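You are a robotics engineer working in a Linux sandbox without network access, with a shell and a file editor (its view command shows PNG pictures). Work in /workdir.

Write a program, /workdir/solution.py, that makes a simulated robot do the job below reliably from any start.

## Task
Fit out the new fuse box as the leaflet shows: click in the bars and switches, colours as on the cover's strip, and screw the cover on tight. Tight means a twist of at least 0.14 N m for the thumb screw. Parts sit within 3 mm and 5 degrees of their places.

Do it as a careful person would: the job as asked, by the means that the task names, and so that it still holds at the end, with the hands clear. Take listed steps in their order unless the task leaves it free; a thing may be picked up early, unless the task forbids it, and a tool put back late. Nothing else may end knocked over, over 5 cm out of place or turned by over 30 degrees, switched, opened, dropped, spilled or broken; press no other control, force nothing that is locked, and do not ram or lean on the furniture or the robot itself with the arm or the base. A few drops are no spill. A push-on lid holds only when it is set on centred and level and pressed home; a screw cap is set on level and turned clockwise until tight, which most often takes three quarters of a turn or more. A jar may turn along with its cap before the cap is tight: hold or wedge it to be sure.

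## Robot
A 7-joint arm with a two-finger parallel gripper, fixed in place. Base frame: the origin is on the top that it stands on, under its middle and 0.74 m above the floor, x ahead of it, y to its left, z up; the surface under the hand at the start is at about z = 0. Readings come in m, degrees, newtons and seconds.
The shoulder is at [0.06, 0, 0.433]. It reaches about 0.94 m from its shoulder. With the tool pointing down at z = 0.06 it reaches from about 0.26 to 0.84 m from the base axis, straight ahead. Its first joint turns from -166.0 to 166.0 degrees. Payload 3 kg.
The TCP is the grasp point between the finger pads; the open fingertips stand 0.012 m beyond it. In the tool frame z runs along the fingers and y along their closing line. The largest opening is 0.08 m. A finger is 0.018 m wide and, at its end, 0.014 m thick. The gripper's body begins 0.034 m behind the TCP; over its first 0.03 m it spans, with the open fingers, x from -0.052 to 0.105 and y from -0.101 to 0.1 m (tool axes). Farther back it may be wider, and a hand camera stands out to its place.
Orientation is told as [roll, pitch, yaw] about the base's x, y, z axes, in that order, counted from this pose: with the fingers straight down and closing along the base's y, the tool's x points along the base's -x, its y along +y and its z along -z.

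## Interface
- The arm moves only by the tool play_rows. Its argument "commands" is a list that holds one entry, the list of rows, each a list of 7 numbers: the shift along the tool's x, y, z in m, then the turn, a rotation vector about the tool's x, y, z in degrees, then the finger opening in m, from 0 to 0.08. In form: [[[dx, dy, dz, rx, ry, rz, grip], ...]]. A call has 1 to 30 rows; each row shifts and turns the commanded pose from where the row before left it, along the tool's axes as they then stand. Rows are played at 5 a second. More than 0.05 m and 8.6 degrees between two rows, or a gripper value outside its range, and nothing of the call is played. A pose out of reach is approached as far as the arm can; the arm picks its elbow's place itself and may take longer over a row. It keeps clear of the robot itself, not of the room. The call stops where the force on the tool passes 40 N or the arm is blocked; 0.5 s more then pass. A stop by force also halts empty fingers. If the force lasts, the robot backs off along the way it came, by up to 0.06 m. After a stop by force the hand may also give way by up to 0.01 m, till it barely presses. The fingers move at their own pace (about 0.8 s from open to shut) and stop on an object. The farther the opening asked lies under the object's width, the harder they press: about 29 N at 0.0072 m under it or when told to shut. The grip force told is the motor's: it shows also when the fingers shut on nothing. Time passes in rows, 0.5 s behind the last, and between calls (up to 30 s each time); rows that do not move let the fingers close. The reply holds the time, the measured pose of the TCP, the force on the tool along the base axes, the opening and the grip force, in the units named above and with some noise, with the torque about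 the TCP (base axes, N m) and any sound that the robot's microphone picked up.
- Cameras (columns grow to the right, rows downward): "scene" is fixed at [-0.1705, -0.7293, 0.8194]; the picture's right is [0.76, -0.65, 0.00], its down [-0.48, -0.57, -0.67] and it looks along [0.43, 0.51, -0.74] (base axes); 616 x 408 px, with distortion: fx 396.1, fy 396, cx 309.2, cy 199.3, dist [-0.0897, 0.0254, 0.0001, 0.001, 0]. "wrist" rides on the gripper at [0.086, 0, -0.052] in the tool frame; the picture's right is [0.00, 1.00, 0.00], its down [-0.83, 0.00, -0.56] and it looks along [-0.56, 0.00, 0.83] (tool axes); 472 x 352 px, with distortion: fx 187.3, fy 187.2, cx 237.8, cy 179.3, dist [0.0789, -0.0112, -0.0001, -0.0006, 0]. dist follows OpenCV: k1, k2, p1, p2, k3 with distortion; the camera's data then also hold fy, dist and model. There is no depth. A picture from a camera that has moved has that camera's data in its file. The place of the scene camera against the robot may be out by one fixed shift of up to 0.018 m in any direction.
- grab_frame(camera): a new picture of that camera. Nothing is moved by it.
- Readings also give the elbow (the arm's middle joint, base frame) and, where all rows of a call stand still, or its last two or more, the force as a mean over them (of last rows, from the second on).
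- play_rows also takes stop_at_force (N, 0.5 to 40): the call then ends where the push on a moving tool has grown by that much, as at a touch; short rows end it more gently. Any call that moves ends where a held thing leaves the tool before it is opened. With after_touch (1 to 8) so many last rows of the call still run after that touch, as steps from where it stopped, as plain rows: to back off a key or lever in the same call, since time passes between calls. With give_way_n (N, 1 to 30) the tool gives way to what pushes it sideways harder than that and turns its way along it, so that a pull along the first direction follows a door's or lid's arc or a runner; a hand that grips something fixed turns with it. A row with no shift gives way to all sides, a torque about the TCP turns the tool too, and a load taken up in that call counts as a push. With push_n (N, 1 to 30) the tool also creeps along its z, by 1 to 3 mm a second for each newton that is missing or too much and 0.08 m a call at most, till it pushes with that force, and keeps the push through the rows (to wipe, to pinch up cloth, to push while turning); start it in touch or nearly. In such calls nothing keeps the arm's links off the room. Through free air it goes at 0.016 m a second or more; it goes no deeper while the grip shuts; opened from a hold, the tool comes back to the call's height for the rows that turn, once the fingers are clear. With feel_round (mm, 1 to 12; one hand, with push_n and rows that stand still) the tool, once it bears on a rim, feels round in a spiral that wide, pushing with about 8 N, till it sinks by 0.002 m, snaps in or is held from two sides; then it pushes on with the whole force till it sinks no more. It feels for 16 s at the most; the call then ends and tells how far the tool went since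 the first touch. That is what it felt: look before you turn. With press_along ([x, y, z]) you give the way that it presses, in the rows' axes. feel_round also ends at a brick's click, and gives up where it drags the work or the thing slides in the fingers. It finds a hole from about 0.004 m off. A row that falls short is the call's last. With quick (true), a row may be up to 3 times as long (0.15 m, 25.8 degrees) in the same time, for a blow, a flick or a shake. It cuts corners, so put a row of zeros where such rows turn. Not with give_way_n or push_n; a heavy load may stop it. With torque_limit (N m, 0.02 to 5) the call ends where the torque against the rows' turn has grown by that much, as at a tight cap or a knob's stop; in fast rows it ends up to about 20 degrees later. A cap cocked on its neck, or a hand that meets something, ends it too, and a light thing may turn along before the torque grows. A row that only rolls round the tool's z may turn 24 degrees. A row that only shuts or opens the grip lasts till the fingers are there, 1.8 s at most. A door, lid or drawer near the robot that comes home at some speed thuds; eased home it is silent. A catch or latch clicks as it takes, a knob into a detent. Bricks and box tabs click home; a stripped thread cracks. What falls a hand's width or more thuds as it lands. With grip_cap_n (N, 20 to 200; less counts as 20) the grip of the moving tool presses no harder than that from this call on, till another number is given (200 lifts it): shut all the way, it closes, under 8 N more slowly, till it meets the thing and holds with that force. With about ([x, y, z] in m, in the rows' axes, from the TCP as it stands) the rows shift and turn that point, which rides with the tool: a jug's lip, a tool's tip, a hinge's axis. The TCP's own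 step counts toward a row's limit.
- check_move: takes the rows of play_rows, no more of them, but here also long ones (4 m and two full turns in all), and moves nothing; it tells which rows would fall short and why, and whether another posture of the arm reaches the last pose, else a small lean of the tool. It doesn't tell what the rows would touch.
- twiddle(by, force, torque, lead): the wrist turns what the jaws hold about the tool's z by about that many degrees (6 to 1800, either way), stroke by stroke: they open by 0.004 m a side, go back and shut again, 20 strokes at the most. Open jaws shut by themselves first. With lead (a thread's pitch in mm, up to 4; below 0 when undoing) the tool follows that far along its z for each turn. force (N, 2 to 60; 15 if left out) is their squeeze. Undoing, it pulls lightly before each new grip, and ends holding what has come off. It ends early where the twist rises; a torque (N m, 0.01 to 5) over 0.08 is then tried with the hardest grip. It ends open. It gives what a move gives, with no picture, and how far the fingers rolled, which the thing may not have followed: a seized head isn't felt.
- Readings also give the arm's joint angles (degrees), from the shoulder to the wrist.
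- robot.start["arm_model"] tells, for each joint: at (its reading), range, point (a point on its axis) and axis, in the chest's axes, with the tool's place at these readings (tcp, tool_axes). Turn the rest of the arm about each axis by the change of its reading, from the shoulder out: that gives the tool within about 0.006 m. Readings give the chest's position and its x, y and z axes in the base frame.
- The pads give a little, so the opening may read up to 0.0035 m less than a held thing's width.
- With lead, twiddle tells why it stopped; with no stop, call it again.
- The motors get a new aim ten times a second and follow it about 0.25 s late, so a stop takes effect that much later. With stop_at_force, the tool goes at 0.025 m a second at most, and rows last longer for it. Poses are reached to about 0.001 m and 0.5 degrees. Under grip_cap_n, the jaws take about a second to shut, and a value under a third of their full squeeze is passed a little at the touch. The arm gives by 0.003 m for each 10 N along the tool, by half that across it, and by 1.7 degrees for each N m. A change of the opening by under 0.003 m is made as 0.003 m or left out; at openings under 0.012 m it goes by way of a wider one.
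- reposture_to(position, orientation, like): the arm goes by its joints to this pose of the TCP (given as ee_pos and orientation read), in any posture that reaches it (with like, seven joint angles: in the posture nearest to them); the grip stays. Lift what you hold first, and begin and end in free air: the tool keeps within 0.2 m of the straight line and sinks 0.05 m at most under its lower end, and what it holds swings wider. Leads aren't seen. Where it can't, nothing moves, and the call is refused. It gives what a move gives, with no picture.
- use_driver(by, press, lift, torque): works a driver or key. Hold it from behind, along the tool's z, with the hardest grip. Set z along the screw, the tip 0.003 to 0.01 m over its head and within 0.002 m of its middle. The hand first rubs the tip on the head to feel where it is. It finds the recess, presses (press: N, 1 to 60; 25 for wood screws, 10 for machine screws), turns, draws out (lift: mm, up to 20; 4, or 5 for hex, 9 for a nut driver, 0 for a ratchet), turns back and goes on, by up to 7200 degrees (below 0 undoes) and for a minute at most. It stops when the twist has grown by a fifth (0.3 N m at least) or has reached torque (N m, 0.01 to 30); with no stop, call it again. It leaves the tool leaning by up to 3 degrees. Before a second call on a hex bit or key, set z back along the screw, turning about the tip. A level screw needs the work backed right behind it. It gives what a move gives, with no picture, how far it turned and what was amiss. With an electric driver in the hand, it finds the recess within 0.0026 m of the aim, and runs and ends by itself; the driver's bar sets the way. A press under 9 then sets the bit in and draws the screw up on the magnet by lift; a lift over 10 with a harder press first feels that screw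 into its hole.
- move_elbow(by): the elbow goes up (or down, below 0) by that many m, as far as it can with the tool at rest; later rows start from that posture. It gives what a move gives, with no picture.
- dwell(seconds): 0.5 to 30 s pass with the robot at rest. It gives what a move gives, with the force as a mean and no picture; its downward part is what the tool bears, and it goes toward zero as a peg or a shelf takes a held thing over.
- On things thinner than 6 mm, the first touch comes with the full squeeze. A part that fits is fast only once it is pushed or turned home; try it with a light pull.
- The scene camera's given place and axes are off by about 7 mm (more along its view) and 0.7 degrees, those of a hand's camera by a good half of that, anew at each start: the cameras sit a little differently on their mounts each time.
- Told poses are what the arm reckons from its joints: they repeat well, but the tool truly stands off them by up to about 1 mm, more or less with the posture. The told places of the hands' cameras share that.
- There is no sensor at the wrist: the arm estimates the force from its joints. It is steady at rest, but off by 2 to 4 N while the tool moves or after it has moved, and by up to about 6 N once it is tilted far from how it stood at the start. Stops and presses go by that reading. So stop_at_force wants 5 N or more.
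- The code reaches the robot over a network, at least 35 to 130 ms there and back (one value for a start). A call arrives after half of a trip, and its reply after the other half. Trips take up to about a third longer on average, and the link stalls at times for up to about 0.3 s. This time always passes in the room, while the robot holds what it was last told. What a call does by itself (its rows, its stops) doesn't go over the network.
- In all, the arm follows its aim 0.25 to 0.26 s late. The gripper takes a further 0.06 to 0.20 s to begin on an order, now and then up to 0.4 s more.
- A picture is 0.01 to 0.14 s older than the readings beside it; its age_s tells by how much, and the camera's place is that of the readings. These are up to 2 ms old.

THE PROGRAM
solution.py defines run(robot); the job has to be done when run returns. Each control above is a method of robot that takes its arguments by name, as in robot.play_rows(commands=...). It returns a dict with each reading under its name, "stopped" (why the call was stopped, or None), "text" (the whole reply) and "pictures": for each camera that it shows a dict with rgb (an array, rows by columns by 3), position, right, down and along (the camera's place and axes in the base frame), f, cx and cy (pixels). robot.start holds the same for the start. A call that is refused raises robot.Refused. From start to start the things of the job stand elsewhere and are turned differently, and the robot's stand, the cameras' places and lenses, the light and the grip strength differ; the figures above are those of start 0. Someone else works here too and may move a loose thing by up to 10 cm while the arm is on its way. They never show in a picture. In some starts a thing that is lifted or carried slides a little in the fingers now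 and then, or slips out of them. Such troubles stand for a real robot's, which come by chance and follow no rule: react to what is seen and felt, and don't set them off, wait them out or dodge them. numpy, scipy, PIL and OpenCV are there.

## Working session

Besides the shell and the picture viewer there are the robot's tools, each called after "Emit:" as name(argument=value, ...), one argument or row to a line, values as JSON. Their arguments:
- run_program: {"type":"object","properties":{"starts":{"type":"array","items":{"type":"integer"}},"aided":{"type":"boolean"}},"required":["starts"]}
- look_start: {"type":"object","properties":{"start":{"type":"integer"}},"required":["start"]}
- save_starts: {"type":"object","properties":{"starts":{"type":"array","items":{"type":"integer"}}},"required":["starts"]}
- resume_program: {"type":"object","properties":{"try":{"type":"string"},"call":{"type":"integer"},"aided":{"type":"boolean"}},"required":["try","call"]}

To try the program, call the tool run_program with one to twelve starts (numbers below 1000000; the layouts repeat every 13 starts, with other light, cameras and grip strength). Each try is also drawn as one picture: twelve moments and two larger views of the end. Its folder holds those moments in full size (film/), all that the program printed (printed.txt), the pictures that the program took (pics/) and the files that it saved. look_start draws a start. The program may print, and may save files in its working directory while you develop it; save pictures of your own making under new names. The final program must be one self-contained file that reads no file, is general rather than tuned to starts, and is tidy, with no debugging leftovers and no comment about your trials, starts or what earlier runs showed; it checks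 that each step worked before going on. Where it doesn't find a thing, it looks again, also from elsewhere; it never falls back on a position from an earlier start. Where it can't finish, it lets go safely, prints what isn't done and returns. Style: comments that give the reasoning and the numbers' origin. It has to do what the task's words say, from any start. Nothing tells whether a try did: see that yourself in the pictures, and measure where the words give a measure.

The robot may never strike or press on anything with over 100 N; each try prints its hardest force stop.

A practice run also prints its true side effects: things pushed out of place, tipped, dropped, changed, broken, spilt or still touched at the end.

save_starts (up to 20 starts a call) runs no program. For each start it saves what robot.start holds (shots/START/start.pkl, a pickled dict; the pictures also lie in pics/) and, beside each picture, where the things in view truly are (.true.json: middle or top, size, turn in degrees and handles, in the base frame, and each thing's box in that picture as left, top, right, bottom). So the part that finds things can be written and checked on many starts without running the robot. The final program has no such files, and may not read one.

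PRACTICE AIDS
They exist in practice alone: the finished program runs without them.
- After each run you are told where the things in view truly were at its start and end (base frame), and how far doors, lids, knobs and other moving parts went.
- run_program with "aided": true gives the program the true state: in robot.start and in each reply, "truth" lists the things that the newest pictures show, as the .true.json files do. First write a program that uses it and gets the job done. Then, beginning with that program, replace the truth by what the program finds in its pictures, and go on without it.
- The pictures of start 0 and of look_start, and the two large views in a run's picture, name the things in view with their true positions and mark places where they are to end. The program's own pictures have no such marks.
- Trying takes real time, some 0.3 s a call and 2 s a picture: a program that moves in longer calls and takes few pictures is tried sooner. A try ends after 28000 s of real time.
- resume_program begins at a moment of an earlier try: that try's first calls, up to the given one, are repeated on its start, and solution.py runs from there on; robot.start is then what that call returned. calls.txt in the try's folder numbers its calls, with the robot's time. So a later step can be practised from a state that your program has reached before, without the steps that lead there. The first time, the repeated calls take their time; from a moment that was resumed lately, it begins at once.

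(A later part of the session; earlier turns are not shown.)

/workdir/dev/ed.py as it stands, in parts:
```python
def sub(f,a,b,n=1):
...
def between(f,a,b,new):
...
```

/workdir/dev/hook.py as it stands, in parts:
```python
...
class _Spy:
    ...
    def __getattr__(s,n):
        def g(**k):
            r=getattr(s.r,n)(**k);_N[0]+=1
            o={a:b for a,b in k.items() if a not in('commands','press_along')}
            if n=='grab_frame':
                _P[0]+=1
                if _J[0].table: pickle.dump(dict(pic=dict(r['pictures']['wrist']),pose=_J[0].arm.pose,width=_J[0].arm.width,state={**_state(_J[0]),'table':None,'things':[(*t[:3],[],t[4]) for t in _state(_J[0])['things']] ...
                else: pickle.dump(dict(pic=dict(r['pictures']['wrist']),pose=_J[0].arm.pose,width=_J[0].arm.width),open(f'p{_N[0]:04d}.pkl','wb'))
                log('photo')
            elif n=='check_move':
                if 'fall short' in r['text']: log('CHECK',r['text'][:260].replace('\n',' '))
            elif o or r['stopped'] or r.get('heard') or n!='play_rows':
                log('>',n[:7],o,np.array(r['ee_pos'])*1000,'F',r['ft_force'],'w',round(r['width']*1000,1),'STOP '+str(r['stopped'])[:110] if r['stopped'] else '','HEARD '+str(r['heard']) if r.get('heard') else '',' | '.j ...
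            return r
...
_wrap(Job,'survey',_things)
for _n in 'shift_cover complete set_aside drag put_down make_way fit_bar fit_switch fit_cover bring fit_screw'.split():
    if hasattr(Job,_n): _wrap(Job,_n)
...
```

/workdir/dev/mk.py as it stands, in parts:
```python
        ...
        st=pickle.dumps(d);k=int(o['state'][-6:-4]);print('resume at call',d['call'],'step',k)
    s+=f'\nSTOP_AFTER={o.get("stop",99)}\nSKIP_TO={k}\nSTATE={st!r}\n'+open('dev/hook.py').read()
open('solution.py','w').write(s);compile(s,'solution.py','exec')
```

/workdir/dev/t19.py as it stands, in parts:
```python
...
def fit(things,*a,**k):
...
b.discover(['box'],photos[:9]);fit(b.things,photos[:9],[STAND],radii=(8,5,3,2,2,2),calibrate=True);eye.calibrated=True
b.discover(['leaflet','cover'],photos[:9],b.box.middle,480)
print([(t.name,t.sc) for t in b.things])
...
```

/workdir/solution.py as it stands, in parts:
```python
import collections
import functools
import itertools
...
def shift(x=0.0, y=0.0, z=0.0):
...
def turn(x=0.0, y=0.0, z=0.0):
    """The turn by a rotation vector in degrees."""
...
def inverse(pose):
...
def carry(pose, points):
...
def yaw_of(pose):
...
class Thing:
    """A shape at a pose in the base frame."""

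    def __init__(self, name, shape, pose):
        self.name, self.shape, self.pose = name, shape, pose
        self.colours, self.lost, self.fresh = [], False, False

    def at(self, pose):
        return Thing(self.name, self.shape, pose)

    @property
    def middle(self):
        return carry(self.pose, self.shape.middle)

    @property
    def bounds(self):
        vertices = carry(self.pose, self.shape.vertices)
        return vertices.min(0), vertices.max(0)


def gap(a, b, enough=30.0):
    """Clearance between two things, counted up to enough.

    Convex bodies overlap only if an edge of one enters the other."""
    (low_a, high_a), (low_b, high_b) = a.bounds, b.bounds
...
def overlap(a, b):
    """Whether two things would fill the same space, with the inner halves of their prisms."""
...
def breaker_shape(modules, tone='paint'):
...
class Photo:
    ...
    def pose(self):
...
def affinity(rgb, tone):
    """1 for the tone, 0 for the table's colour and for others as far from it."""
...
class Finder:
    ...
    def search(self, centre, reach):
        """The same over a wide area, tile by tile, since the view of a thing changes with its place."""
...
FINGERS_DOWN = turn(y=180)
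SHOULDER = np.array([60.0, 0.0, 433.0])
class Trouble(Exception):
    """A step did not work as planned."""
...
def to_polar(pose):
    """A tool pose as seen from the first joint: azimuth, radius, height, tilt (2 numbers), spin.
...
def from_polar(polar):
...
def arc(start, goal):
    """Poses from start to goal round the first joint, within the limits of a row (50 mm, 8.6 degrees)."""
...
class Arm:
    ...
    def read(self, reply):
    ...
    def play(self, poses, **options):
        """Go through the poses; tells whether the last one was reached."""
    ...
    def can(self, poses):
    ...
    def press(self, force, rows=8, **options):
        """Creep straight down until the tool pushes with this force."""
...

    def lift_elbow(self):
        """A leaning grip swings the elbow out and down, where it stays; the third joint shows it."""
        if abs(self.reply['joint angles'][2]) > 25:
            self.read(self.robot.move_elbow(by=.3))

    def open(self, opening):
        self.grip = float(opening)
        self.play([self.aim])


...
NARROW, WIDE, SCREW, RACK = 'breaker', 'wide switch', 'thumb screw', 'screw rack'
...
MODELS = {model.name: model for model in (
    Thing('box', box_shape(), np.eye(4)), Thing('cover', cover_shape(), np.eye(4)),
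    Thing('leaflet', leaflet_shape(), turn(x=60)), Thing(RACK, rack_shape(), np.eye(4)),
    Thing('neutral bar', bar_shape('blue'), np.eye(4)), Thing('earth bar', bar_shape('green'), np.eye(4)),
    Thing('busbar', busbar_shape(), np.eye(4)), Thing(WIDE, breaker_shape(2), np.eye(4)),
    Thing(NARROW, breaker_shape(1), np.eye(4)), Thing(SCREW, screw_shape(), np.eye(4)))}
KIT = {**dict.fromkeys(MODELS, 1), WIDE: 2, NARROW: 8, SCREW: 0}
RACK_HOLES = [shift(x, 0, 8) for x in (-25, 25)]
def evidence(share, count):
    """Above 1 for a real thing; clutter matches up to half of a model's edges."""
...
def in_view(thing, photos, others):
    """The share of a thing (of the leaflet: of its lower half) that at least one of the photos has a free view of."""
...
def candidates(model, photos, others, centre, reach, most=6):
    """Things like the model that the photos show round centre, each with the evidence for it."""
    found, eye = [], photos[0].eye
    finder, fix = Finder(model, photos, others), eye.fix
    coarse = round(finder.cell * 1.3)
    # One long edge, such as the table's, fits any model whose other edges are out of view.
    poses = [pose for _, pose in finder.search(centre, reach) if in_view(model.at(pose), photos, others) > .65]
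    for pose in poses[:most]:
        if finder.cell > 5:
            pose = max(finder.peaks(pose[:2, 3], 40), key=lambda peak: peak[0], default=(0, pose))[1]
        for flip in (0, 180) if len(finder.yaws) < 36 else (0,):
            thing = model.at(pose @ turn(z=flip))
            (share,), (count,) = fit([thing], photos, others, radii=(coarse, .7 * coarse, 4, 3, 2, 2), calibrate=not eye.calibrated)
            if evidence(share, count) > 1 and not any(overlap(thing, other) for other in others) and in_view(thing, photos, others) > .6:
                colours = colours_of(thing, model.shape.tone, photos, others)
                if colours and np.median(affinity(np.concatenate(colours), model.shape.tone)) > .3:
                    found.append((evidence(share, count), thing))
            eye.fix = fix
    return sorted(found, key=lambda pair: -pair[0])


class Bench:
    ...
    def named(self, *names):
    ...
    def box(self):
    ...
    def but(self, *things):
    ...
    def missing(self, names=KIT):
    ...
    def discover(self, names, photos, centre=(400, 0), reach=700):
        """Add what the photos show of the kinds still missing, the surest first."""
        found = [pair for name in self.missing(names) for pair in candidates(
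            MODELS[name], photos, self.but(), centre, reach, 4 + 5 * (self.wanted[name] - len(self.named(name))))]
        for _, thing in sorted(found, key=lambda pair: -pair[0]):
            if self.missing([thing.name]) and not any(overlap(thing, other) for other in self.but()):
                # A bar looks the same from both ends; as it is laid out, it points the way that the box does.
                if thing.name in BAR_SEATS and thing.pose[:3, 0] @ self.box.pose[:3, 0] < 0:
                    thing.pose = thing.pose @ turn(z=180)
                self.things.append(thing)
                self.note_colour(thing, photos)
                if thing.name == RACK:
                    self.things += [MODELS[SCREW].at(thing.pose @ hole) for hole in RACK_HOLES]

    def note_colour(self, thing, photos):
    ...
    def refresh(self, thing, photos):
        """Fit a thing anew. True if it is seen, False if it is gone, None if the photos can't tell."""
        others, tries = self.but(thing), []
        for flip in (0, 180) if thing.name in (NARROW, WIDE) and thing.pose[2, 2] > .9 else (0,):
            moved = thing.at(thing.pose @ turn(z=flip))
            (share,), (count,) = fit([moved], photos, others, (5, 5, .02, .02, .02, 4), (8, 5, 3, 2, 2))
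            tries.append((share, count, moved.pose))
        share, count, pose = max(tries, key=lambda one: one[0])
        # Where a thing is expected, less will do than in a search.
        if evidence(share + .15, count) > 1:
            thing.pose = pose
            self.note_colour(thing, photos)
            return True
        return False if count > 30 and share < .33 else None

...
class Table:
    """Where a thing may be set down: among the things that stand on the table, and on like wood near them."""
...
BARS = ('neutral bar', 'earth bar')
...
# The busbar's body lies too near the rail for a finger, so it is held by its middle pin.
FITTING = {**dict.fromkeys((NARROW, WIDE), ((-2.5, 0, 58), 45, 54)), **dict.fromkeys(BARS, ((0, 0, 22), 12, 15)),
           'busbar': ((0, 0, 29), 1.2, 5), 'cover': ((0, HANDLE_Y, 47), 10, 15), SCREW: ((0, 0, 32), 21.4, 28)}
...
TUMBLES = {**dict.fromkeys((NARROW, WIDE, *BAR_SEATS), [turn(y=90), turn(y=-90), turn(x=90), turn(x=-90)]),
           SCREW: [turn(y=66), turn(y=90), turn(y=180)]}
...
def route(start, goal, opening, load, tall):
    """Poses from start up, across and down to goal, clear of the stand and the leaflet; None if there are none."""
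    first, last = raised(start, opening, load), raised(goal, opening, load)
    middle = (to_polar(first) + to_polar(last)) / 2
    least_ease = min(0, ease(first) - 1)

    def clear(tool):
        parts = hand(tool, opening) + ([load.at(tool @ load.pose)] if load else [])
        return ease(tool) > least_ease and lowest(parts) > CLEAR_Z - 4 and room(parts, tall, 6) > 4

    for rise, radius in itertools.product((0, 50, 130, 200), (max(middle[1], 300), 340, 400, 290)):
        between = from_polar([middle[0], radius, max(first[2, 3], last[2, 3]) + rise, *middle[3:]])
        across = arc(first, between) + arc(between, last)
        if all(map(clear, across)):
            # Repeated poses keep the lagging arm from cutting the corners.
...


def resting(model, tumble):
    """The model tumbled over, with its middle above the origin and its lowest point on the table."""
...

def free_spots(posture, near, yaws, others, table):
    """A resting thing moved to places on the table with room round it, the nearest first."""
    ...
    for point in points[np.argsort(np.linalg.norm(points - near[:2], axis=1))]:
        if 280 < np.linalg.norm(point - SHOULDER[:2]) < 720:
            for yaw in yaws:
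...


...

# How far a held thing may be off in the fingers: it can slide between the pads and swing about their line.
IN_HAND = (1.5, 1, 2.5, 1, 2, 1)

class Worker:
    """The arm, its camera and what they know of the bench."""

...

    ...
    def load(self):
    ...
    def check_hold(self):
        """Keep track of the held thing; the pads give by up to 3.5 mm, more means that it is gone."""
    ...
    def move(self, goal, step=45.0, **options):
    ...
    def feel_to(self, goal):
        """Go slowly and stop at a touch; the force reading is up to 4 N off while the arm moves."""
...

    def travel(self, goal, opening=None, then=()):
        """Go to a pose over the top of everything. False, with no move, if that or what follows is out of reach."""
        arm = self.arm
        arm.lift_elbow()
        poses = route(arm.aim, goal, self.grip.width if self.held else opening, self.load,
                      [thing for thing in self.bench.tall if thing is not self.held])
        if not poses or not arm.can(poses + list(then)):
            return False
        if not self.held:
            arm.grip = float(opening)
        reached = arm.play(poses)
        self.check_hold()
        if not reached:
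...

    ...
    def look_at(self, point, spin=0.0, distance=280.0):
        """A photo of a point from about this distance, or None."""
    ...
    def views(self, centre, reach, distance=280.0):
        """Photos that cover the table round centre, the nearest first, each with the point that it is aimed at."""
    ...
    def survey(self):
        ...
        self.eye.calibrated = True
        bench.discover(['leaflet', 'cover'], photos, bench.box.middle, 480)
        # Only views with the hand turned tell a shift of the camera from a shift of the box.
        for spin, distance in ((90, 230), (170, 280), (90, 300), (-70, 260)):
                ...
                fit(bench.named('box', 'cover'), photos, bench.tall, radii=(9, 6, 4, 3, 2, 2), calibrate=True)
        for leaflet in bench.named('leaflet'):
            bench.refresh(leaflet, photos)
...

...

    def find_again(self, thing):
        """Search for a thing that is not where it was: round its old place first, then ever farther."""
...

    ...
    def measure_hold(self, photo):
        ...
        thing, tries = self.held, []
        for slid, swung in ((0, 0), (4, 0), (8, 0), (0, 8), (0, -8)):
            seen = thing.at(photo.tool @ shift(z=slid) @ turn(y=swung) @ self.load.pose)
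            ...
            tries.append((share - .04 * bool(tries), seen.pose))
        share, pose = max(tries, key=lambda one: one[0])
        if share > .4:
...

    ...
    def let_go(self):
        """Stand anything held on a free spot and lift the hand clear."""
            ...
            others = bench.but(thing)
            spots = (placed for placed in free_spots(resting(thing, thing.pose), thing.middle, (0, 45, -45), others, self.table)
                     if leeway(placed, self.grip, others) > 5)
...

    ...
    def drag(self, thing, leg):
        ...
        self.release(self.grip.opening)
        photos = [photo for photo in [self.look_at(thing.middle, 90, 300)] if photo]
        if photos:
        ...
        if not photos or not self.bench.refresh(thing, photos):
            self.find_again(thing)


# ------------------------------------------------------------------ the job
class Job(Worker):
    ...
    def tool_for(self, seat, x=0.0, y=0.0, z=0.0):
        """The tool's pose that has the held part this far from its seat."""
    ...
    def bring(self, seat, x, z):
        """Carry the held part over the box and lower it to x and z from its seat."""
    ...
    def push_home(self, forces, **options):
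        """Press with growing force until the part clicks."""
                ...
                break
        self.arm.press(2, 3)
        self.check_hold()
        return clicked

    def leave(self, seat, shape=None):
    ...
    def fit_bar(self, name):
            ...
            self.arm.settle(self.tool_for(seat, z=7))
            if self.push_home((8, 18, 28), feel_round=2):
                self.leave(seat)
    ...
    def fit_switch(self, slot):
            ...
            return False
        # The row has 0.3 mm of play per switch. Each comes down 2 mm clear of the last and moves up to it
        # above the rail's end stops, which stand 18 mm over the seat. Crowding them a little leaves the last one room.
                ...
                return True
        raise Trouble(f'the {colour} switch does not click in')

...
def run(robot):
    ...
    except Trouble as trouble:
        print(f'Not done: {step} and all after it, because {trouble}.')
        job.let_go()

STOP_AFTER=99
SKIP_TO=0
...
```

View /workdir/v/a.png

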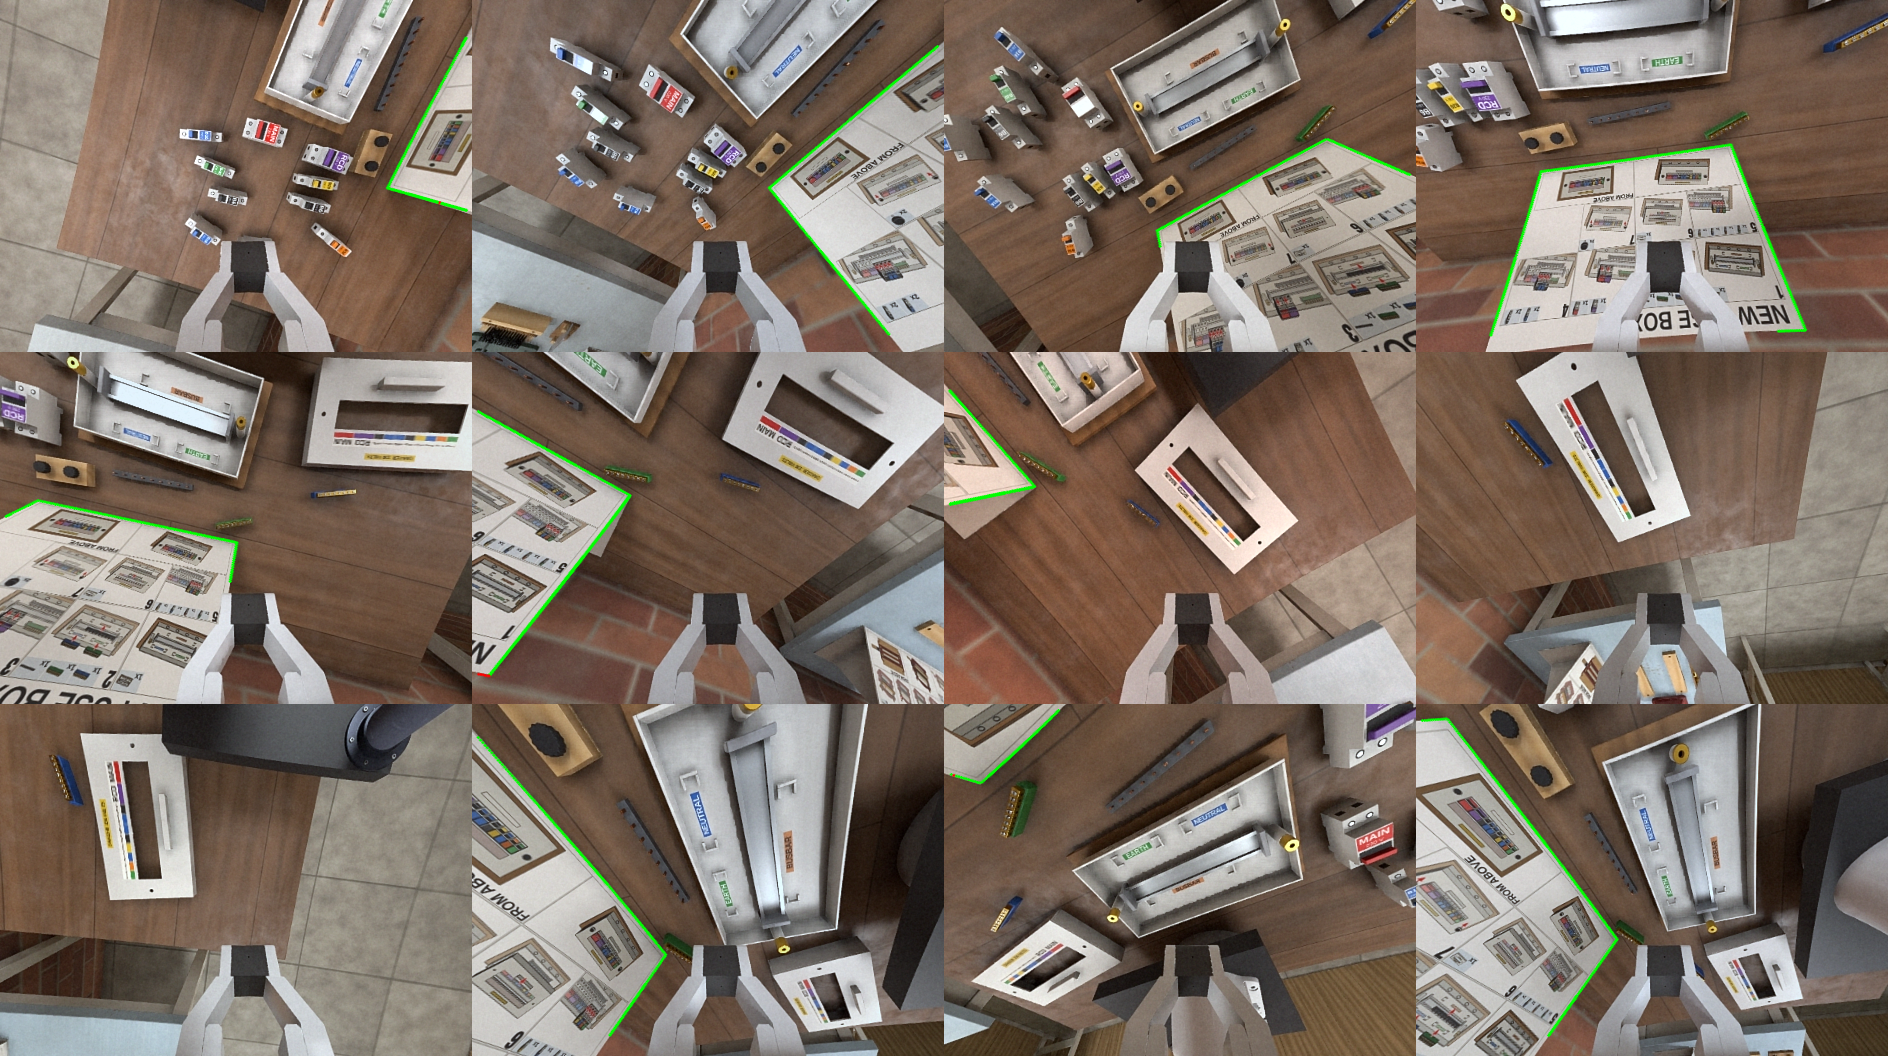

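```bash
cd /workdir/dev; cat > /tmp/e.py <<'E'
from ed import *
# ---- things
sub('b',"self.colours, self.lost, self.fresh = [], False, False","self.colours, self.lost, self.fresh, self.doubtful = [], False, False, False")
# ---- candidates
sub('e',"""    poses = [pose for _, pose in finder.search(centre, reach) if in_view(model.at(pose), photos, others) > .65]
""","""    poses = [pose for _, pose in finder.search(centre, reach)
             if np.linalg.norm((pose[:3, 3] - SHOULDER)[:2]) < 920 and in_view(model.at(pose), photos, others) > .65]
""")
sub('e',"""                if colours and np.median(affinity(np.concatenate(colours), model.shape.tone)) > .3:
""","""                # A nearly whole outline counts even where shade or print spoils the colour.
                if evidence(share, count) > 4 or colours and np.median(affinity(np.concatenate(colours), model.shape.tone)) > .3:
""")
sub('e',"""        for _, thing in sorted(found, key=lambda pair: -pair[0]):
            if self.missing([thing.name]) and not any(overlap(thing, other) for other in self.but()):
""","""        for strength, thing in sorted(found, key=lambda pair: -pair[0]):
            if self.missing([thing.name]) and not any(overlap(thing, other) for other in self.but()):
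                thing.doubtful = strength < 2.5
""")
sub('e',"""                self.note_colour(thing, photos)
                if thing.name == RACK:
                    self.things += [MODELS[SCREW].at(thing.pose @ hole) for hole in RACK_HOLES]
""","""                self.note_colour(thing, photos)
""")
between('e',"        others, tries = self.but(thing), []","        share, count, pose = max(tries","""        others, tries, starts = self.but(thing), [], [np.eye(4)]
        if thing.name in (NARROW, WIDE) and thing.pose[2, 2] > .9:
            starts.append(turn(z=180))
        elif thing.name in ('box', 'cover'):
            # Their long edges fit just as well when they have moved lengthwise.
            starts += [shift(x) for x in (-9, 9, -18, 18)]
        for start in starts:
            moved = thing.at(thing.pose @ start)
            (share,), (count,) = fit([moved], photos, others, (5, 5, .02, .02, .02, 4), (8, 5, 3, 2, 2))
            tries.append((share, count, moved.pose))
            if share > .8 and len(starts) > 2:
                break
""")
# ---- arm
between('d',"    def lift_elbow(self):","    def open(self",'''    @property
    def twisted(self):
        """How far the upper arm and the forearm are rolled; with the elbow on top, neither is."""
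        return max(abs(self.reply['joint angles'][k]) for k in (2, 4))

    def untwist(self, pose):
        """Go to a pose by the joints, into the posture with the elbow on top."""
        azimuth, *_, spin = to_polar(pose)
        angles = Rotation.from_matrix((pose @ FINGERS_DOWN)[:3, :3]).as_euler('xyz', degrees=True)
        self.read(self.robot.reposture_to(position=[float(v) for v in pose[:3, 3] / 1000], orientation=[float(v) for v in angles],
                                          like=[float(azimuth), -10, 0, 145, 0, 45, -float(spin)]))
        self.aim = self.pose

''')
# ---- route
between('f',"    middle = (to_polar(first) + to_polar(last)) / 2","    least_ease","    ends = to_polar(first), to_polar(last)\n")
between('f',"    for rise, radius in itertools.product((0, 50, 130, 200)","        if all(map(clear","""    # Near the base the wrist is almost straight, so that a spin would roll the forearm; it is made farther out.
    inner = 420 if abs(ends[0][5] - ends[1][5]) > 25 else 0
    for rise, radii in itertools.product((0, 50, 130, 200), ((inner, 720), (420, 420), (360, 360), (300, 300))):
        out, over = (from_polar([end[0], np.clip(end[1], *radii), max(first[2, 3], last[2, 3]) + rise, *end[3:]]) for end in ends)
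        across = arc(first, out) + arc(out, over) + arc(over, last)
""")
sub('f',"if 280 < np.linalg.norm","if 330 < np.linalg.norm")
sub('f',"dict.fromkeys(BARS, ((0, 0, 22), 12, 15))","dict.fromkeys(BARS, ((0, 0, 24), 12, 15))")
sub('f','''def free_spots(''','''def settled(thing):
    """The thing as it would come to rest from its present slant."""
    up = thing.pose[2, :3]
    rest = max([np.eye(4), *TUMBLES.get(thing.name, ())], key=lambda tumble: tumble[2, :3] @ up)
    return resting(thing, turn(z=yaw_of(thing.pose @ inverse(rest))) @ rest)


def free_spots(''')
# ---- worker
between('g',"# How far a held thing may be off","class Worker","""# How far a held thing may be off in the fingers. The pads set it square; as a rule it keeps the slant
# that it stood with, which one photo tells only to 2 degrees, but it can swing about their line.
IN_HAND, SWUNG = (1.5, 1, 2.5, .1, .05, .5), (1.5, 1, 2.5, .1, 2, .5)


""")
between('g',"        arm = self.arm\n        arm.lift_elbow()","        if not self.held:\n            arm.grip","""        arm = self.arm
        if arm.twisted > 50:
            self.untwist()
        poses = self.route(goal, opening)
        if poses and not arm.can(poses + list(then)) and arm.twisted > 15:
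            self.untwist()
            poses = self.route(goal, opening)
        if not poses or not arm.can(poses + list(then)):
            return False
""")
sub('g','''    def travel(self''','''    def route(self, goal, opening):
        return route(self.arm.aim, goal, self.grip.width if self.held else opening, self.load,
                     [thing for thing in self.bench.tall if thing is not self.held])

    def untwist(self):
        """Leaning grips and work near the base leave the arm rolled. Undo that high over the leaflet."""
        polar = to_polar(self.arm.aim)
        polar[1:3] = 420, 400
        if poses := self.route(from_polar(polar), self.arm.width):
            self.arm.play(poses)
            with contextlib.suppress(self.arm.robot.Refused):
                self.arm.untwist(poses[-1])
            self.check_hold()

    def travel(self''')
sub('a',"import functools","import contextlib\nimport functools")
between('g',"        bench.discover(['leaflet', 'cover']","        # Only views with the hand turned","""        bench.discover(['cover'], photos, bench.box.middle, 480)
        # The leaflet leans behind the box. Anywhere else, the room's long edges could pass for it.
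        behind = carry(bench.box.pose, (0, 260, 0))
        bench.discover(['leaflet'], photos, behind, 220)
""")
between('g',"        for leaflet in bench.named('leaflet'):","    def find_again",'''                bench.discover(['leaflet'], photos, behind, 220)
        for leaflet in bench.named('leaflet'):
            bench.refresh(leaflet, photos)
        names = [name for name in KIT if name != 'leaflet']
        bench.discover(names, photos, bench.box.middle, 620)
        self.confirm()
        self.table = Table(bench.things, photos)
        self.complete(names, photos)
        self.table = Table(bench.things, photos)
        bench.things += [MODELS[SCREW].at(rack.pose @ hole) for rack in bench.named(RACK) for hole in RACK_HOLES]

    def confirm(self):
        """Clutter can pass for a part in one view, so a doubtful find has to show in another."""
        for thing in [thing for thing in self.bench.things if thing.doubtful]:
            photos = (self.look_at(thing.middle, spin, 240) for spin in (45, 135))
            thing.doubtful = False
            if not any(photo and self.bench.refresh(thing, [photo]) for photo in photos):
                self.bench.things.remove(thing)

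    def complete(self, names, photos=None):
        """Look closer, all over the table, for the things of these kinds that are still missing."""
        bench, photos = self.bench, [] if photos is None else photos
        for point, photo in self.views(bench.box.middle, 650) if bench.missing(names) else ():
            photos.append(photo)
            bench.discover(names, photos[-1:] + photos[-3:-1], point, 190)
            self.confirm()
            if not bench.missing(names):
                break

''')
between('g',"        for slid, swung in ((0, 0)","        share, pose = max(tries","""        for slid, swung in ((0, 0), (4, 0), (8, 0), (0, 6), (0, -6)):
            seen = thing.at(photo.tool @ shift(z=slid) @ turn(y=swung) @ self.load.pose)
            (share,), _ = fit([seen], [photo], self.bench.but(thing), SWUNG if swung else IN_HAND, (8, 5, 3, 2, 2), frame=photo.tool)
            tries.append((share - .04 * bool(slid) - .1 * bool(swung), seen.pose))
""")
sub('g',"free_spots(resting(thing, thing.pose), thing.middle","free_spots(settled(thing), thing.middle")
between('g',"        photos = [photo for photo in [self.look_at(thing.middle, 90, 300)]",None,"        self.find_again(thing)\n\n")
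# ---- job
sub('h',"""        self.arm.press(2, 3)
""","""        self.arm.press(2, 3)
""")
sub('h',"self.push_home((8, 18, 28), feel_round=2)","self.push_home((8, 18, 26, 30), feel_round=2)")
between('h',"        # The row has 0.3 mm of play","        raise Trouble(f'the {colour} switch does not click","""        # Each switch comes down 2 mm clear of the last and moves up to it just over the rail; the last one does so
        # over the rail's end stop, which stands 18 mm above the seat. The row has 0.3 mm of play per switch.
        height = 22 if x < -90 else 9
        for extra in (.2, -.7, 1):
            self.bring(seat, -2, 23)
            self.feel_to(self.tool_for(seat, -2, z=height))
            self.move(self.tool_for(seat, extra, z=height), 1.0)
            self.feel_to(self.tool_for(seat, extra, z=7))
            if self.push_home((10, 18, 26, 30, 30)):
                self.leave(seat, breaker_shape(modules, colour))
                self.done.append(slot)
                return True
""")
sub('h',"""        print(f'Not done: {step} and all after it, because {trouble}.')
        job.let_go()
""","""        print(f'Not done: {step} and all after it, because {trouble}.')
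    with contextlib.suppress(Trouble):
        job.let_go()
""")
sub('dev/hook.py',"for _n in 'shift_cover","for _n in 'untwist shift_cover")
sub('dev/hook.py',"('twiddle','move_elbow')","('twiddle','reposture_to')")
E
python /tmp/e.py; cd ..; python dev/mk.py; grep -n "lift_elbow\|RACK_HOLES" solution.py; cd dev; sed -i "s/b.discover(\['leaflet','cover'\],photos\[:9\],b.box.middle,480)/b.discover(['cover'],photos[:9],b.box.middle,480);b.discover(['leaflet'],photos[:9],carry(b.box.pose,(0,260,0)),220)/" t19.py; export OMP_NUM_THREADS=1; (python t19.py 021_start13 > /tmp/o13 2>&1 &  python t19.py 021_start14 > /tmp/o25 2>&1; wait); cat /tmp/o13 /tmp/o25 | grep -v "off [0-3]$"
```

```text
767:    def lift_elbow(self):
790:RACK_HOLES = [shift(x, 0, 8) for x in (-25, 25)]
868:                    self.things += [MODELS[SCREW].at(thing.pose @ hole) for hole in RACK_HOLES]
1250:        arm.lift_elbow()
[('box', (np.float64(0.94), 1595)), ('cover', (np.float64(0.97), 2225)), ('leaflet', (np.float64(0.82), 995))]
  cand screw rack [ 440.96 -233.13   -0.     95.37] (np.float64(0.58), 305) 1.2 off 29
  cand screw rack [ 440.96 -233.13   -0.    -84.63] (np.float64(0.58), 305) 1.2 off 29
missing ['breaker']
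[('box', (np.float64(0.97), 1117)), ('cover', (np.float64(0.97), 2209)), ('leaflet', (np.float64(0.88), 997))]
missing []Traceback (most recent call last):
  File "/tmp/e.py", line 1, in <module>
    from ed import *
ModuleNotFoundError: No module named 'ed'
```

```bash
cd /workdir/dev; export PYTHONPATH=/workdir/dev OMP_NUM_THREADS=1; python /tmp/e.py; cd ..; python dev/mk.py; grep -n "lift_elbow\|RACK_HOLES" solution.py; sed -i 's/^cd .*//' /dev/null; (cd dev; python t19.py 021_start13 | grep -v "off [0-3]$")
```

```text
799:RACK_HOLES = [shift(x, 0, 8) for x in (-25, 25)]
1379:        bench.things += [MODELS[SCREW].at(rack.pose @ hole) for rack in bench.named(RACK) for hole in RACK_HOLES]sed: couldn't edit /dev/null: not a regular file
Traceback (most recent call last):
  File "/workdir/dev/t19.py", line 1, in <module>
    from lib import *
  File "/workdir/dev/lib.py", line 5, in <module>
    exec(compile(_src,'/tmp/sol_dev.py','exec'))
    ~~~~^^^^^^^^^^^^^^^^^^^^^^^^^^^^^^^^^^^^^^^^
  File "/tmp/sol_dev.py", line 7, in <module>
    import cv2
ModuleNotFoundError: No module named 'cv2'
```

Emit:
run_program(
  starts=[15,25],
)

```text
start 15: the program ran to its end; ended at 1898 s after 911 calls; force stops 1, the hardest at 42 N; side effects: none; picture: runs/022_start15/film.png
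truly, at the start (base frame, m): back box middle [0.536, 0.214, 0.038], turned -140.0 degrees; front cover middle [0.738, 0.525, 0.025], turned -114.0 degrees; busbar middle [0.663, 0.105, 0.012], turned -111.0 degrees; earth bar middle [0.776, 0.225, 0.015], turned -130.0 degrees; neutral bar middle [0.868, 0.227, 0.015], turned -134.0 degrees; mains isolator middle [0.362, 0.077, 0.035], turned -137.0 degrees; trip unit middle [0.435, -0.002, 0.035], turned -123.0 degrees; black circuit breaker middle [0.537, -0.122, 0.035], turned -162.0 degrees; blue circuit breaker middle [0.238, 0.093, 0.035], turned -118.0 degrees; blue circuit breaker middle [0.374, -0.249, 0.035], turned -110.0 degrees; black circuit breaker middle [0.277, -0.049, 0.035], turned -132.0 degrees; yellow circuit breaker middle [0.39, -0.099, 0.035], turned -144.0 degrees; blue circuit breaker middle [0.222, -0.124, 0.035], turned -105.0 degrees; orange circuit breaker middle [0.335, -0.135, 0.035], turned -139.0 degrees; green circuit breaker middle [0.323, -0.007, 0.035], turned -122.0 degrees; thumb screw middle [0.625, -0.032, 0.023], turned -140.0 degrees
truly, at the end (base frame, m): back box middle [0.534, 0.213, 0.038], turned -140.0 degrees; front cover middle [0.535, 0.213, 0.071], turned -140.0 degrees; mains isolator middle [0.466, 0.155, 0.066], turned -140.0 degrees; trip unit middle [0.494, 0.178, 0.066], turned -140.0 degrees; black circuit breaker middle [0.514, 0.196, 0.066], turned -140.0 degrees; blue circuit breaker middle [0.541, 0.219, 0.066], turned -140.0 degrees; blue circuit breaker middle [0.528, 0.207, 0.066], turned -140.0 degrees; black circuit breaker middle [0.555, 0.23, 0.066], turned -140.0 degrees; yellow circuit breaker middle [0.569, 0.242, 0.066], turned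 -140.0 degrees; blue circuit breaker middle [0.582, 0.254, 0.066], turned -140.0 degrees; orange circuit breaker middle [0.596, 0.265, 0.066], turned -140.0 degrees; green circuit breaker middle [0.61, 0.277, 0.066], turned -139.0 degrees; thumb screw middle [0.636, 0.299, 0.08], turned -86.0 degrees; thumb screw middle [0.433, 0.127, 0.08], turned -117.0 degrees; screw rack middle [0.606, -0.048, 0.011], turned -140.0 degrees; leaflet middle [0.852, -0.035, 0.133], turned -132.0 degrees

start 25: the program ran to its end; ended at 941 s after 573 calls; force stops 0; side effects: none; picture: runs/022_start25/film.png
truly, at the start (base frame, m): back box middle [0.345, 0.247, 0.038], turned 4.0 degrees; front cover middle [-0.03, 0.273, 0.025], turned -6.0 degrees; busbar middle [0.336, 0.425, 0.012], turned -15.0 degrees; earth bar middle [0.199, 0.415, 0.015], turned 19.0 degrees; neutral bar middle [0.033, 0.426, 0.015], turned 10.0 degrees; mains isolator middle [0.589, 0.214, 0.035], turned -16.0 degrees; trip unit middle [0.587, 0.318, 0.035], turned -10.0 degrees; black circuit breaker middle [0.684, 0.34, 0.035], turned 1.0 degrees; blue circuit breaker middle [0.59, 0.086, 0.035], turned -18.0 degrees; blue circuit breaker middle [0.819, 0.39, 0.035], turned -19.0 degrees; black circuit breaker middle [0.69, 0.109, 0.035], turned 7.0 degrees; yellow circuit breaker middle [0.645, 0.34, 0.035], turned -3.0 degrees; blue circuit breaker middle [0.797, 0.196, 0.035], turned 31.0 degrees; orange circuit breaker middle [0.724, 0.318, 0.035], turned -8.0 degrees; green circuit breaker middle [0.704, 0.219, 0.035], turned -13.0 degrees; thumb screw middle [0.481, 0.437, 0.023], turned -23.0 degrees
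truly, at the end (base frame, m): back box middle [0.344, 0.246, 0.038], turned 4.0 degrees; front cover middle [-0.189, 0.289, 0.025], turned -5.0 degrees; busbar middle [0.328, 0.211, 0.03], turned 4.0 degrees; neutral bar middle [0.4, 0.31, 0.033], turned 3.0 degrees; mains isolator middle [0.434, 0.252, 0.066], turned 4.0 degrees; trip unit middle [0.398, 0.25, 0.066], turned 4.0 degrees; black circuit breaker middle [0.317, 0.245, 0.066], turned 4.0 degrees; blue circuit breaker middle [0.353, 0.247, 0.066], turned 4.0 degrees; blue circuit breaker middle [0.281, 0.242, 0.066], turned 4.0 degrees; black circuit breaker middle [0.37, 0.248, 0.066], turned 4.0 degrees; yellow circuit breaker middle [0.299, 0.243, 0.066], turned 4.0 degrees; blue circuit breaker middle [0.335, 0.246, 0.066], turned 4.0 degrees; orange circuit breaker middle [0.263, 0.241, 0.066], turned 4.0 degrees; green circuit breaker middle [0.245, 0.24, 0.066], turned 4.0 degrees; thumb screw middle [0.481, 0.437, 0.023], turned -23.0 degrees; thumb screw middle [0.527, 0.417, 0.023], turned -23.0 degrees
Not done: the cover and all after it, because the cover is nowhere to be seen.
```

```bash
cd /workdir; dev/lq 022_start15 200 | sed -n '1,/step 16/p' | cut -c1-200 | grep -v "grip \[" | head -90; dev/lg 022_start15 420 | sed -n '/step 16/,$p' | head -60
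```

```text
 0 survey
 18 untwist
 20 > repostu {'position': [0.2036454873721355, -0.39467198273708465, 0.4], 'orientation': [0.025028466800718036, 25.024970343330985, -70.05000277489903], 'like': [-70.00043157494412, -10, 0, 145, 0, 
 49 complete [box,cover,screw rack] [,,]
 49 fix [2.7 0.9 1.8 0.2 0 0 ] cpu 106
 49 === step 1 clock 117.3 cpu 106
 50 read_cover
 58 ['green', 'orange', 'blue', 'yellow', 'black', 'blue', 'blue', 'black', 'purple', 'red']
 58 === step 2 clock 128.3 cpu 106
 59 place_box
 59 merit 25 box@[535.9 214.9 0 0.1 0 -139.4]
 59 === step 3 clock 129.2 cpu 106
 60 fit_bar neutral bar
 60 set_aside neutral bar@[868.7 228.1 0 0 0 -132.8] [529.4 130.3 17.5 0.1 0 -139.4] []
 67 put_down neutral bar@[748.7 108.1 0 0 0 160.6]
 67 untwist
 74 > {'saf': 9} [711.9 120.7 17.3] F [0.1, -1.0, 2.1] w 11.2 STOP touch
 77 fit_bar neutral bar
 77 untwist
 79 > repostu {'position': [0.47297901340496484, 0.07647440413015223, 0.4], 'orientation': [0.1000000000000065, 25.099999999999966, 161.48125000000005], 'like': [10.49104898576028, -10, 0, 145, 0, 45,
 102 clicked [58.8 59.9 16.6 0.1 0.7 0.5]
 104 === step 4 clock 222.2 cpu 108
 105 fit_bar earth bar
 124 clicked [-59.1 60.3 17.4 -0.4 0.1 -0.5]
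 126 === step 5 clock 261.1 cpu 109
 127 fit_bar busbar
 147 clicked [-17 -34.2 17.7 0.2 0.5 -0.1]
 149 === step 6 clock 303.0 cpu 111
 170 clicked [89.4 0.3 30.2 0.1 0.2 0 ]
 172 === step 7 clock 333.5 cpu 113
 194 clicked [52.6 0.3 30.2 0.1 0.5 -0.2]
 196 === step 8 clock 366.4 cpu 116
 218 clicked [24.1 0 31 0 0.7 -0.4]
 220 === step 9 clock 399.5 cpu 118
 228 untwist
 230 > repostu {'position': [0.3905120467278191, -0.25915591246928543, 0.4], 'orientation': [0.1314366027331798, 0.1295988482388504, 70.24191220061233], 'like': [-38.10014646890735, -10, 0, 145, 0, 45
 236 > {'saf': 9} [527.7 208.9 156.2] F [-0.5, -1.0, 0.2] w 44.7 STOP touch
 250 clicked [8.5 0.1 29.9 0.1 0.2 -0.1]
 252 === step 10 clock 443.7 cpu 120
 253 set_aside breaker@[238.5 93 0 0 0 -118.2] [541.6 219.1 30.7 0 0.1 -139.6] []
 260 put_down breaker@[388.5 33 0 0 0 -139.6]
 269 untwist
 271 > repostu {'position': [0.4781063249521361, 0.03983843665379941, 0.4], 'orientation': [-0.03790463941159353, -40.23720788016008, 130.87056141908377], 'like': [5.442883334765205, -10, 0, 145, 0, 4
 291 clicked [-9.2 0.1 30 0.1 0 0.1]
 293 === step 11 clock 512.7 cpu 125
 294 set_aside breaker@[277.2 -49.4 0 0 0 -132 ] [555.3 230.9 30.7 0 0.1 -139.6] []
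 301 put_down breaker@[397.2 -19.4 0 0 0 -139.6]
 301 untwist
 308 > {'saf': 9} [397.7 -20.2 50.1] F [-1.3, 0.0, 1.8] w 17.7 STOP touch
 311 untwist
 313 > repostu {'position': [0.47922225319273515, -0.025548041568901378, 0.4], 'orientation': [-0.30000000000000043, 11.299999999999985, -50.0], 'like': [-3.487378970646521, -10, 0, 145, 0, 45, 46.482
 333 clicked [-29.7 -0.1 31 0 0.6 0 ]
 335 === step 12 clock 586.3 cpu 129
 340 TROUBLE the breaker is not as it seemed
 365 NO CLICK [-46.2 1 38 -0.1 0.4 -0.2]
 381 NO CLICK [-45.5 -0.7 38.5 -0.1 -0.1 0.3]
 397 NO CLICK [-44.7 0.3 39 0 0.3 -0.3]
 397 TROUBLE the yellow switch does not click in
 398 put_down breaker@[688.3 122.3 0 0 0 175.3]
 404 > {'saf': 9} [692.3 121.8 59.2] F [1.3, -0.3, 0.7] w 44.7 STOP touch
 429 NO CLICK [-45.9 0.9 38.8 0 0.5 -0.2]
 445 NO CLICK [-46.1 -0.6 39.3 -0.2 0.2 0.1]
 461 NO CLICK [-46.4 0.6 39.4 0.2 0.2 -0.2]
 461 TROUBLE the yellow switch does not click in
 462 put_down breaker@[686.8 331.3 0 0 0 -139.4]
 474 TROUBLE the breaker is not as it seemed
 479 TROUBLE the breaker is not as it seemed
 503 NO CLICK [-45.9 0.4 39.4 -0.1 0.5 0.1]
 519 NO CLICK [-46.3 0.1 39.5 -0.2 0.1 0 ]
 527 > {'saf': 9} [571 245.6 97.6] F [0.0, -1.5, 0.2] w 44.7 STOP touch
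 535 NO CLICK [-45.5 0.3 39.4 -0.2 0.3 -0.1]
 535 TROUBLE the yellow switch does not click in
 536 put_down breaker@[687.6 331.4 0 0 0 -139.7]
 548 TROUBLE the breaker is not as it seemed
 570 clicked [-46.4 -0.5 30.7 0 0.5 -0.3]
 572 === step 13 clock 948.0 cpu 174
 573 set_aside breaker@[222 -123.2 0 0 0 -105.2] [582.8 254.6 30.8 0 0.2 -139.6] []
 581 put_down breaker@[312 -213.2 0 0 0 -139.6]
 587 > {'saf': 9} [313.2 -215.5 51 ] F [-1.0, 0.4, 1.0] w 17.7 STOP touch
 610 > {'push_n': 26} [585 256.3 88.6] F [-0.8, -0.1, 1.1] w 44.7 STOP the force on the tool passed its limit at 42 N (the readings are from after the stop); the c HEARD snap 
 611 clicked [-64.6 -0.1 30.1 -0.1 0.3 -0.4]
 613 === step 14 clock 1016.9 cpu 179
 635 clicked [-82.7 0.4 30.1 -0.1 0.6 -0.2]
 637 === step 15 clock 1058.2 cpu 186
 645 untwist
 659 clicked [-102.1 -0.2 30.7 0.2 1 0.3]
 661 SHORT [612.1 279.2 121.4 61.7 -165.3 1.7] [609.9 276.6 119.1 60.7 -164.1 2.2] [82.0, 74.3, -65.4, 100.7, 73.4, 67.1, -51.1] clock: 1100.6 ee_pos: [0.6099, 0.2766, 0.1191] orientation: [0.4, 5.2, 
 661 === step 16 clock 1100.6 cpu 192
 661 === step 16 clock 1100.6 cpu 192
 662 fit_cover
 662 grasp cover@[737.3 526.3 0 0 0 -113.6] 
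 662 NO REACH
 662 make_way cover@[737.3 526.3 0 0 0 -113.6] [534.7 212.7 45.2 0 0.2 -139.6]
 662 shift_cover cover@[737.3 526.3 0 0 0 -113.6] [534.7 212.7 45.2 0 0.2 -139.6] [] [stand@[0 0 0 0 0 0.],box@[534.6 212.8 0.2 0 0.2 -139.6],leaflet@[781.5 31.5 0 30.3 -67.6 -117.1]] []
 662 drag cover@[737.3 526.3 0 0 0 -113.6] [-165 71.9 0 ]
 662 grasp cover@[737.3 526.3 0 0 0 -113.6] 
 662 untwist
 664 > repostu {'position': [0.43520800903597323, 0.1887298332412261, 0.4], 'orientation': [0.39999999999999736, 5.199999999999969, 40.60000000000001], 'like': [26.702420917056557, -10, 0, 145, 0, 45, -13.879415115608765]} [435.5 188.8 399.9] F [-0.5, -1.0, -0.8] w 54.6 orientation: [0.4, 5.4, 40.4] | ft_torque: [0.13, -0.17, 0.04] | joint angles: [23.6, -16.9, 3.3, 140.7, 0.1, 61.6, -13.8] | stops so far: 1, the har
 668 refresh box None [(0.0, 0), (0.0, 0), (0.0, 0), (0.0, 0), (0.0, 0)] moved [0 0 0 0 0 0.]
 670 > {'saf': 9} [680.4 512.1 50.7] F [-0.7, 0.6, 0.9] w 23.7 
 671 grip [36.4 -47.2 51.1 -39 0.2 -175.4] w 11.7 q [31.9, 75.1, 10.7, 63.0, 9.0, 21.2, -41.7]
 672 > {'saf': 30} [515 583.6 50.5] F [-0.2, -1.3, -0.2] w 11.7 
 674 find_again cover@[572.8 598 -0.7 -0.1 0.2 -113.8]
 678 found cover@[571.5 597.8 0 0 0 -113.4]
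 679 fit_cover
 679 grasp cover@[571.5 597.8 0 0 0 -113.4] 
 679 NO REACH
 679 make_way cover@[571.5 597.8 0 0 0 -113.4] [534.7 212.7 45.2 0 0.2 -139.6]
 679 shift_cover cover@[571.5 597.8 0 0 0 -113.4] [534.7 212.7 45.2 0 0.2 -139.6] [] [stand@[0 0 0 0 0 0.],box@[534.6 212.8 0.2 0 0.2 -139.6],leaflet@[781.5 31.5 0 30.3 -67.6 -117.1]] []
 679 set_aside cover@[571.5 597.8 0 0 0 -113.4] [534.7 212.7 45.2 0 0.2 -139.6] []
 679 grasp cover@[571.5 597.8 0 0 0 -113.4] [[[0.7 -46 51 -179.8 0 7.9],10,24],[[1.4 -46 50.9 -179.3 0 15.7],10,24],[[2.1 -46 50.7 -178.5 0 23.5],10,24]] 
 683 refresh box None [(0.0, 0), (0.0, 0), (0.0, 0), (0.0, 0), (0.0, 0)] moved [0 0 0 0 0 0.]
 685 > {'saf': 9} [529.3 616 50.2] F [-2.2, 1.1, -1.1] w 23.9 
 686 grip [0.2 -46.1 50.2 -8 0.3 -179.7] w 11.7 q [54.1, 74.0, -2.6, 57.4, 5.1, 43.7, -16.6]
 686 put_down cover@[511.5 537.8 0 0 0 -139.6]
 690 hold [(0.9, 378), (0.89, 379), (0.06, 413), (0.73, 365), (0.89, 382)] [0.7 -46.2 50.7 -7.9 0 -179.7]
 692 > {'saf': 9} [482.9 573.8 50.3] F [0.7, 0.2, -0.6] w 11.7 
 695 fit_cover
 695 grasp cover@[511.5 537.8 0 0 0 -139.6] 
 699 refresh box None [(0.0, 0), (0.0, 0), (0.0, 0), (0.0, 0), (0.0, 0)] moved [0 0 0 0 0 0.]
 701 > {'saf': 9} [482.8 574.3 48 ] F [0.1, -1.6, -1.3] w 26.8 
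 702 grip [-0.9 -46.1 48.2 0 0.1 179.7] w 11.7 q [59.6, 63.7, -7.5, 77.5, 10.6, 39.6, 7.7]
 702 bring [0 0 45 0 0 0.] 0 21
 706 hold [(0.85, 334), (0.85, 334), (0.36, 367), (0.49, 301), (0.39, 350)] [-1 -46.1 48.8 -0.1 0.4 179.8]
 706 refresh box True [(0.87, 675)] moved [-0.6 -0.5 0 0 0 -0.2]
 708 > {'saf': 9} [505.8 249.5 114.9] F [0.3, 0.7, -3.7] w 11.7 
 709 hold [(0.95, 236), (0.35, 260), (0.27, 290), (0.46, 263), (0.67, 243)] [-1.4 -46 48.8 -0.2 0.5 179.8]
 709 refresh box True [(0.84, 549)] moved [0.2 0.2 0 0 0 0 ]
 715 > {'saf': 9} [506 249 94.3] F [-1.1, 0.7, -0.5] w 11.7 
 717 === step 17 clock 1190.3 cpu 201
 718 fit_screw -133.00
 718 grasp thumb screw@[625.3 -30.6 8 0 0 40 ] 
 724 > {'saf': 9} [623.6 -31.6 39.3] F [-0.7, 1.6, -0.1] w 37.7 
 725 grip [-0.1 0.7 31.2 0 0.1 -30 ] w 20.3 q [11.5, 48.0, -11.7, 115.2, 26.9, 19.5, -32.1]
 725 bring [-133 0 78.3 0 0 -120 ] 0 5
 729 hold [(0.82, 40), (0.82, 40), (0.35, 37), (0.74, 42), (0.79, 39)] [-1.4 1.2 32.5 0 0.1 -29.9]
 729 refresh box True [(0.65, 649), (0.45, 681), (0.43, 591), (0.41, 747), (0.43, 544)] moved [0.3 -0.1 0 0 0 0 ]
 731 > {'saf': 9} [635.6 296.5 116.1] F [-1.3, -0.9, 0.3] w 20.3 
 732 hold [(0.95, 22), (0.96, 23), (0.15, 33), (0.83, 23), (0.9, 21)] [-1.9 1.6 32.9 0 0.1 -29.9]
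 732 refresh box True [(0.65, 606), (0.4, 646), (0.4, 560), (0.38, 685), (0.39, 521)] moved [0.4 1.3 0 0 0 0.5]
 738 > {'push_n': 5, 'feel_round': 3} [635 297.5 101.6] F [-1.0, 1.0, 0.6] w 20.0 STOP it sank and bears again, or is held from two sides orientation: [0.0, -0.3, 70.5] | mean force: [-1.47, 0.19, 3.48] | ft_torque: [-0.19, -0.28, 0.25] | joint angles: [31.4, 46.6, -4.1, 101.6, 6.0, 31.8, -47.1] | joints allow a turn about the tool's z of: [190.0, -190.0] | the tool went since the first touch: [0.0007, 0.0007, -0.009
 738 tip [-134.3 -0.7 68.3 -0.3 0.1 -120.3]
 739 > twiddle {'by': 60, 'force': 15, 'torque': 0.2, 'lead': 1} [633.8 298.7 102 ] F [-1.0, -0.5, -0.9] w 32.5 orientation: [0.1, -0.3, 10.6] | mean force: [-0.6, -0.03, -0.55] | ft_torque: [0.11, -0.11, 0.09] | joint angles: [37.1, 47.0, -9.7, 101.6, 13.4, 32.2, 8.5] | stops so far: 1, the hardest at 42 N | fingers rolled: 60.0 | strokes: 1
 742 > twiddle {'by': 60, 'force': 15, 'torque': 0.2, 'lead': 1} [633.4 298.6 100.6] F [-1.5, -0.5, -0.3] w 32.5 orientation: [0.3, 0.0, 10.3] | mean force: [-1.77, -0.31, -0.27] | ft_torque: [0.01, -0.24, 0.11] | joint angles: [32.4, 46.7, -5.0, 101.7, 7.4, 31.9, 12.4] | stops so far: 1, the hardest at 42 N | fingers rolled: 60.0 | strokes: 1
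 744 > twiddle {'by': 60, 'force': 15, 'torque': 0.2, 'lead': 1} [633.9 299.1 102.3] F [-1.8, -0.1, -1.2] w 32.5 orientation: [0.2, 0.0, 10.4] | mean force: [-1.85, 0.04, -1.73] | ft_torque: [0.0, -0.38, 0.11] | joint angles: [29.8, 46.4, -2.3, 101.7, 3.5, 31.9, 14.8] | stops so far: 1, the hardest at 42 N | fingers rolled: 60.0 | strokes: 1
 746 > twiddle {'by': 60, 'force': 15, 'torque': 0.2, 'lead': 1} [634.1 298.5 101.8] F [0.4, -0.5, -2.1] w 32.5 orientation: [0.3, -0.3, 10.7] | mean force: [0.32, -0.38, -2.59] | ft_torque: [0.02, 0.0, -0.04] | joint angles: [27.7, 46.4, -0.2, 101.9, 0.6, 31.3, 16.3] | stops so far: 1, the hardest at 42 N | fingers rolled: 60.0 | strokes: 1
 748 > twiddle {'by': 60, 'force': 15, 'torque': 0.2, 'lead': 1} [634.2 298.9 101 ] F [-0.1, -1.0, -1.3] w 32.5 orientation: [0.4, 0.0, 10.5] | mean force: [-0.24, -0.84, -1.29] | ft_torque: [0.08, -0.21, 0.21] | joint angles: [27.2, 46.6, 0.2, 101.6, 0.5, 31.7, 16.5] | stops so far: 1, the hardest at 42 N | fingers rolled: 60.0 | strokes: 1
 750 > twiddle {'by': 60, 'force': 15, 'torque': 0.2, 'lead': 1} [633.5 299.1 102 ] F [-0.5, -0.4, -1.8] w 32.5 orientation: [0.0, -0.3, 10.5] | mean force: [-0.54, -0.14, -2.17] | ft_torque: [0.09, 0.02, 0.02] | joint angles: [27.5, 46.3, 0.0, 101.9, -0.2, 31.5, 17.2] | stops so far: 1, the hardest at 42 N | fingers rolled: 60.0 | strokes: 1
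```

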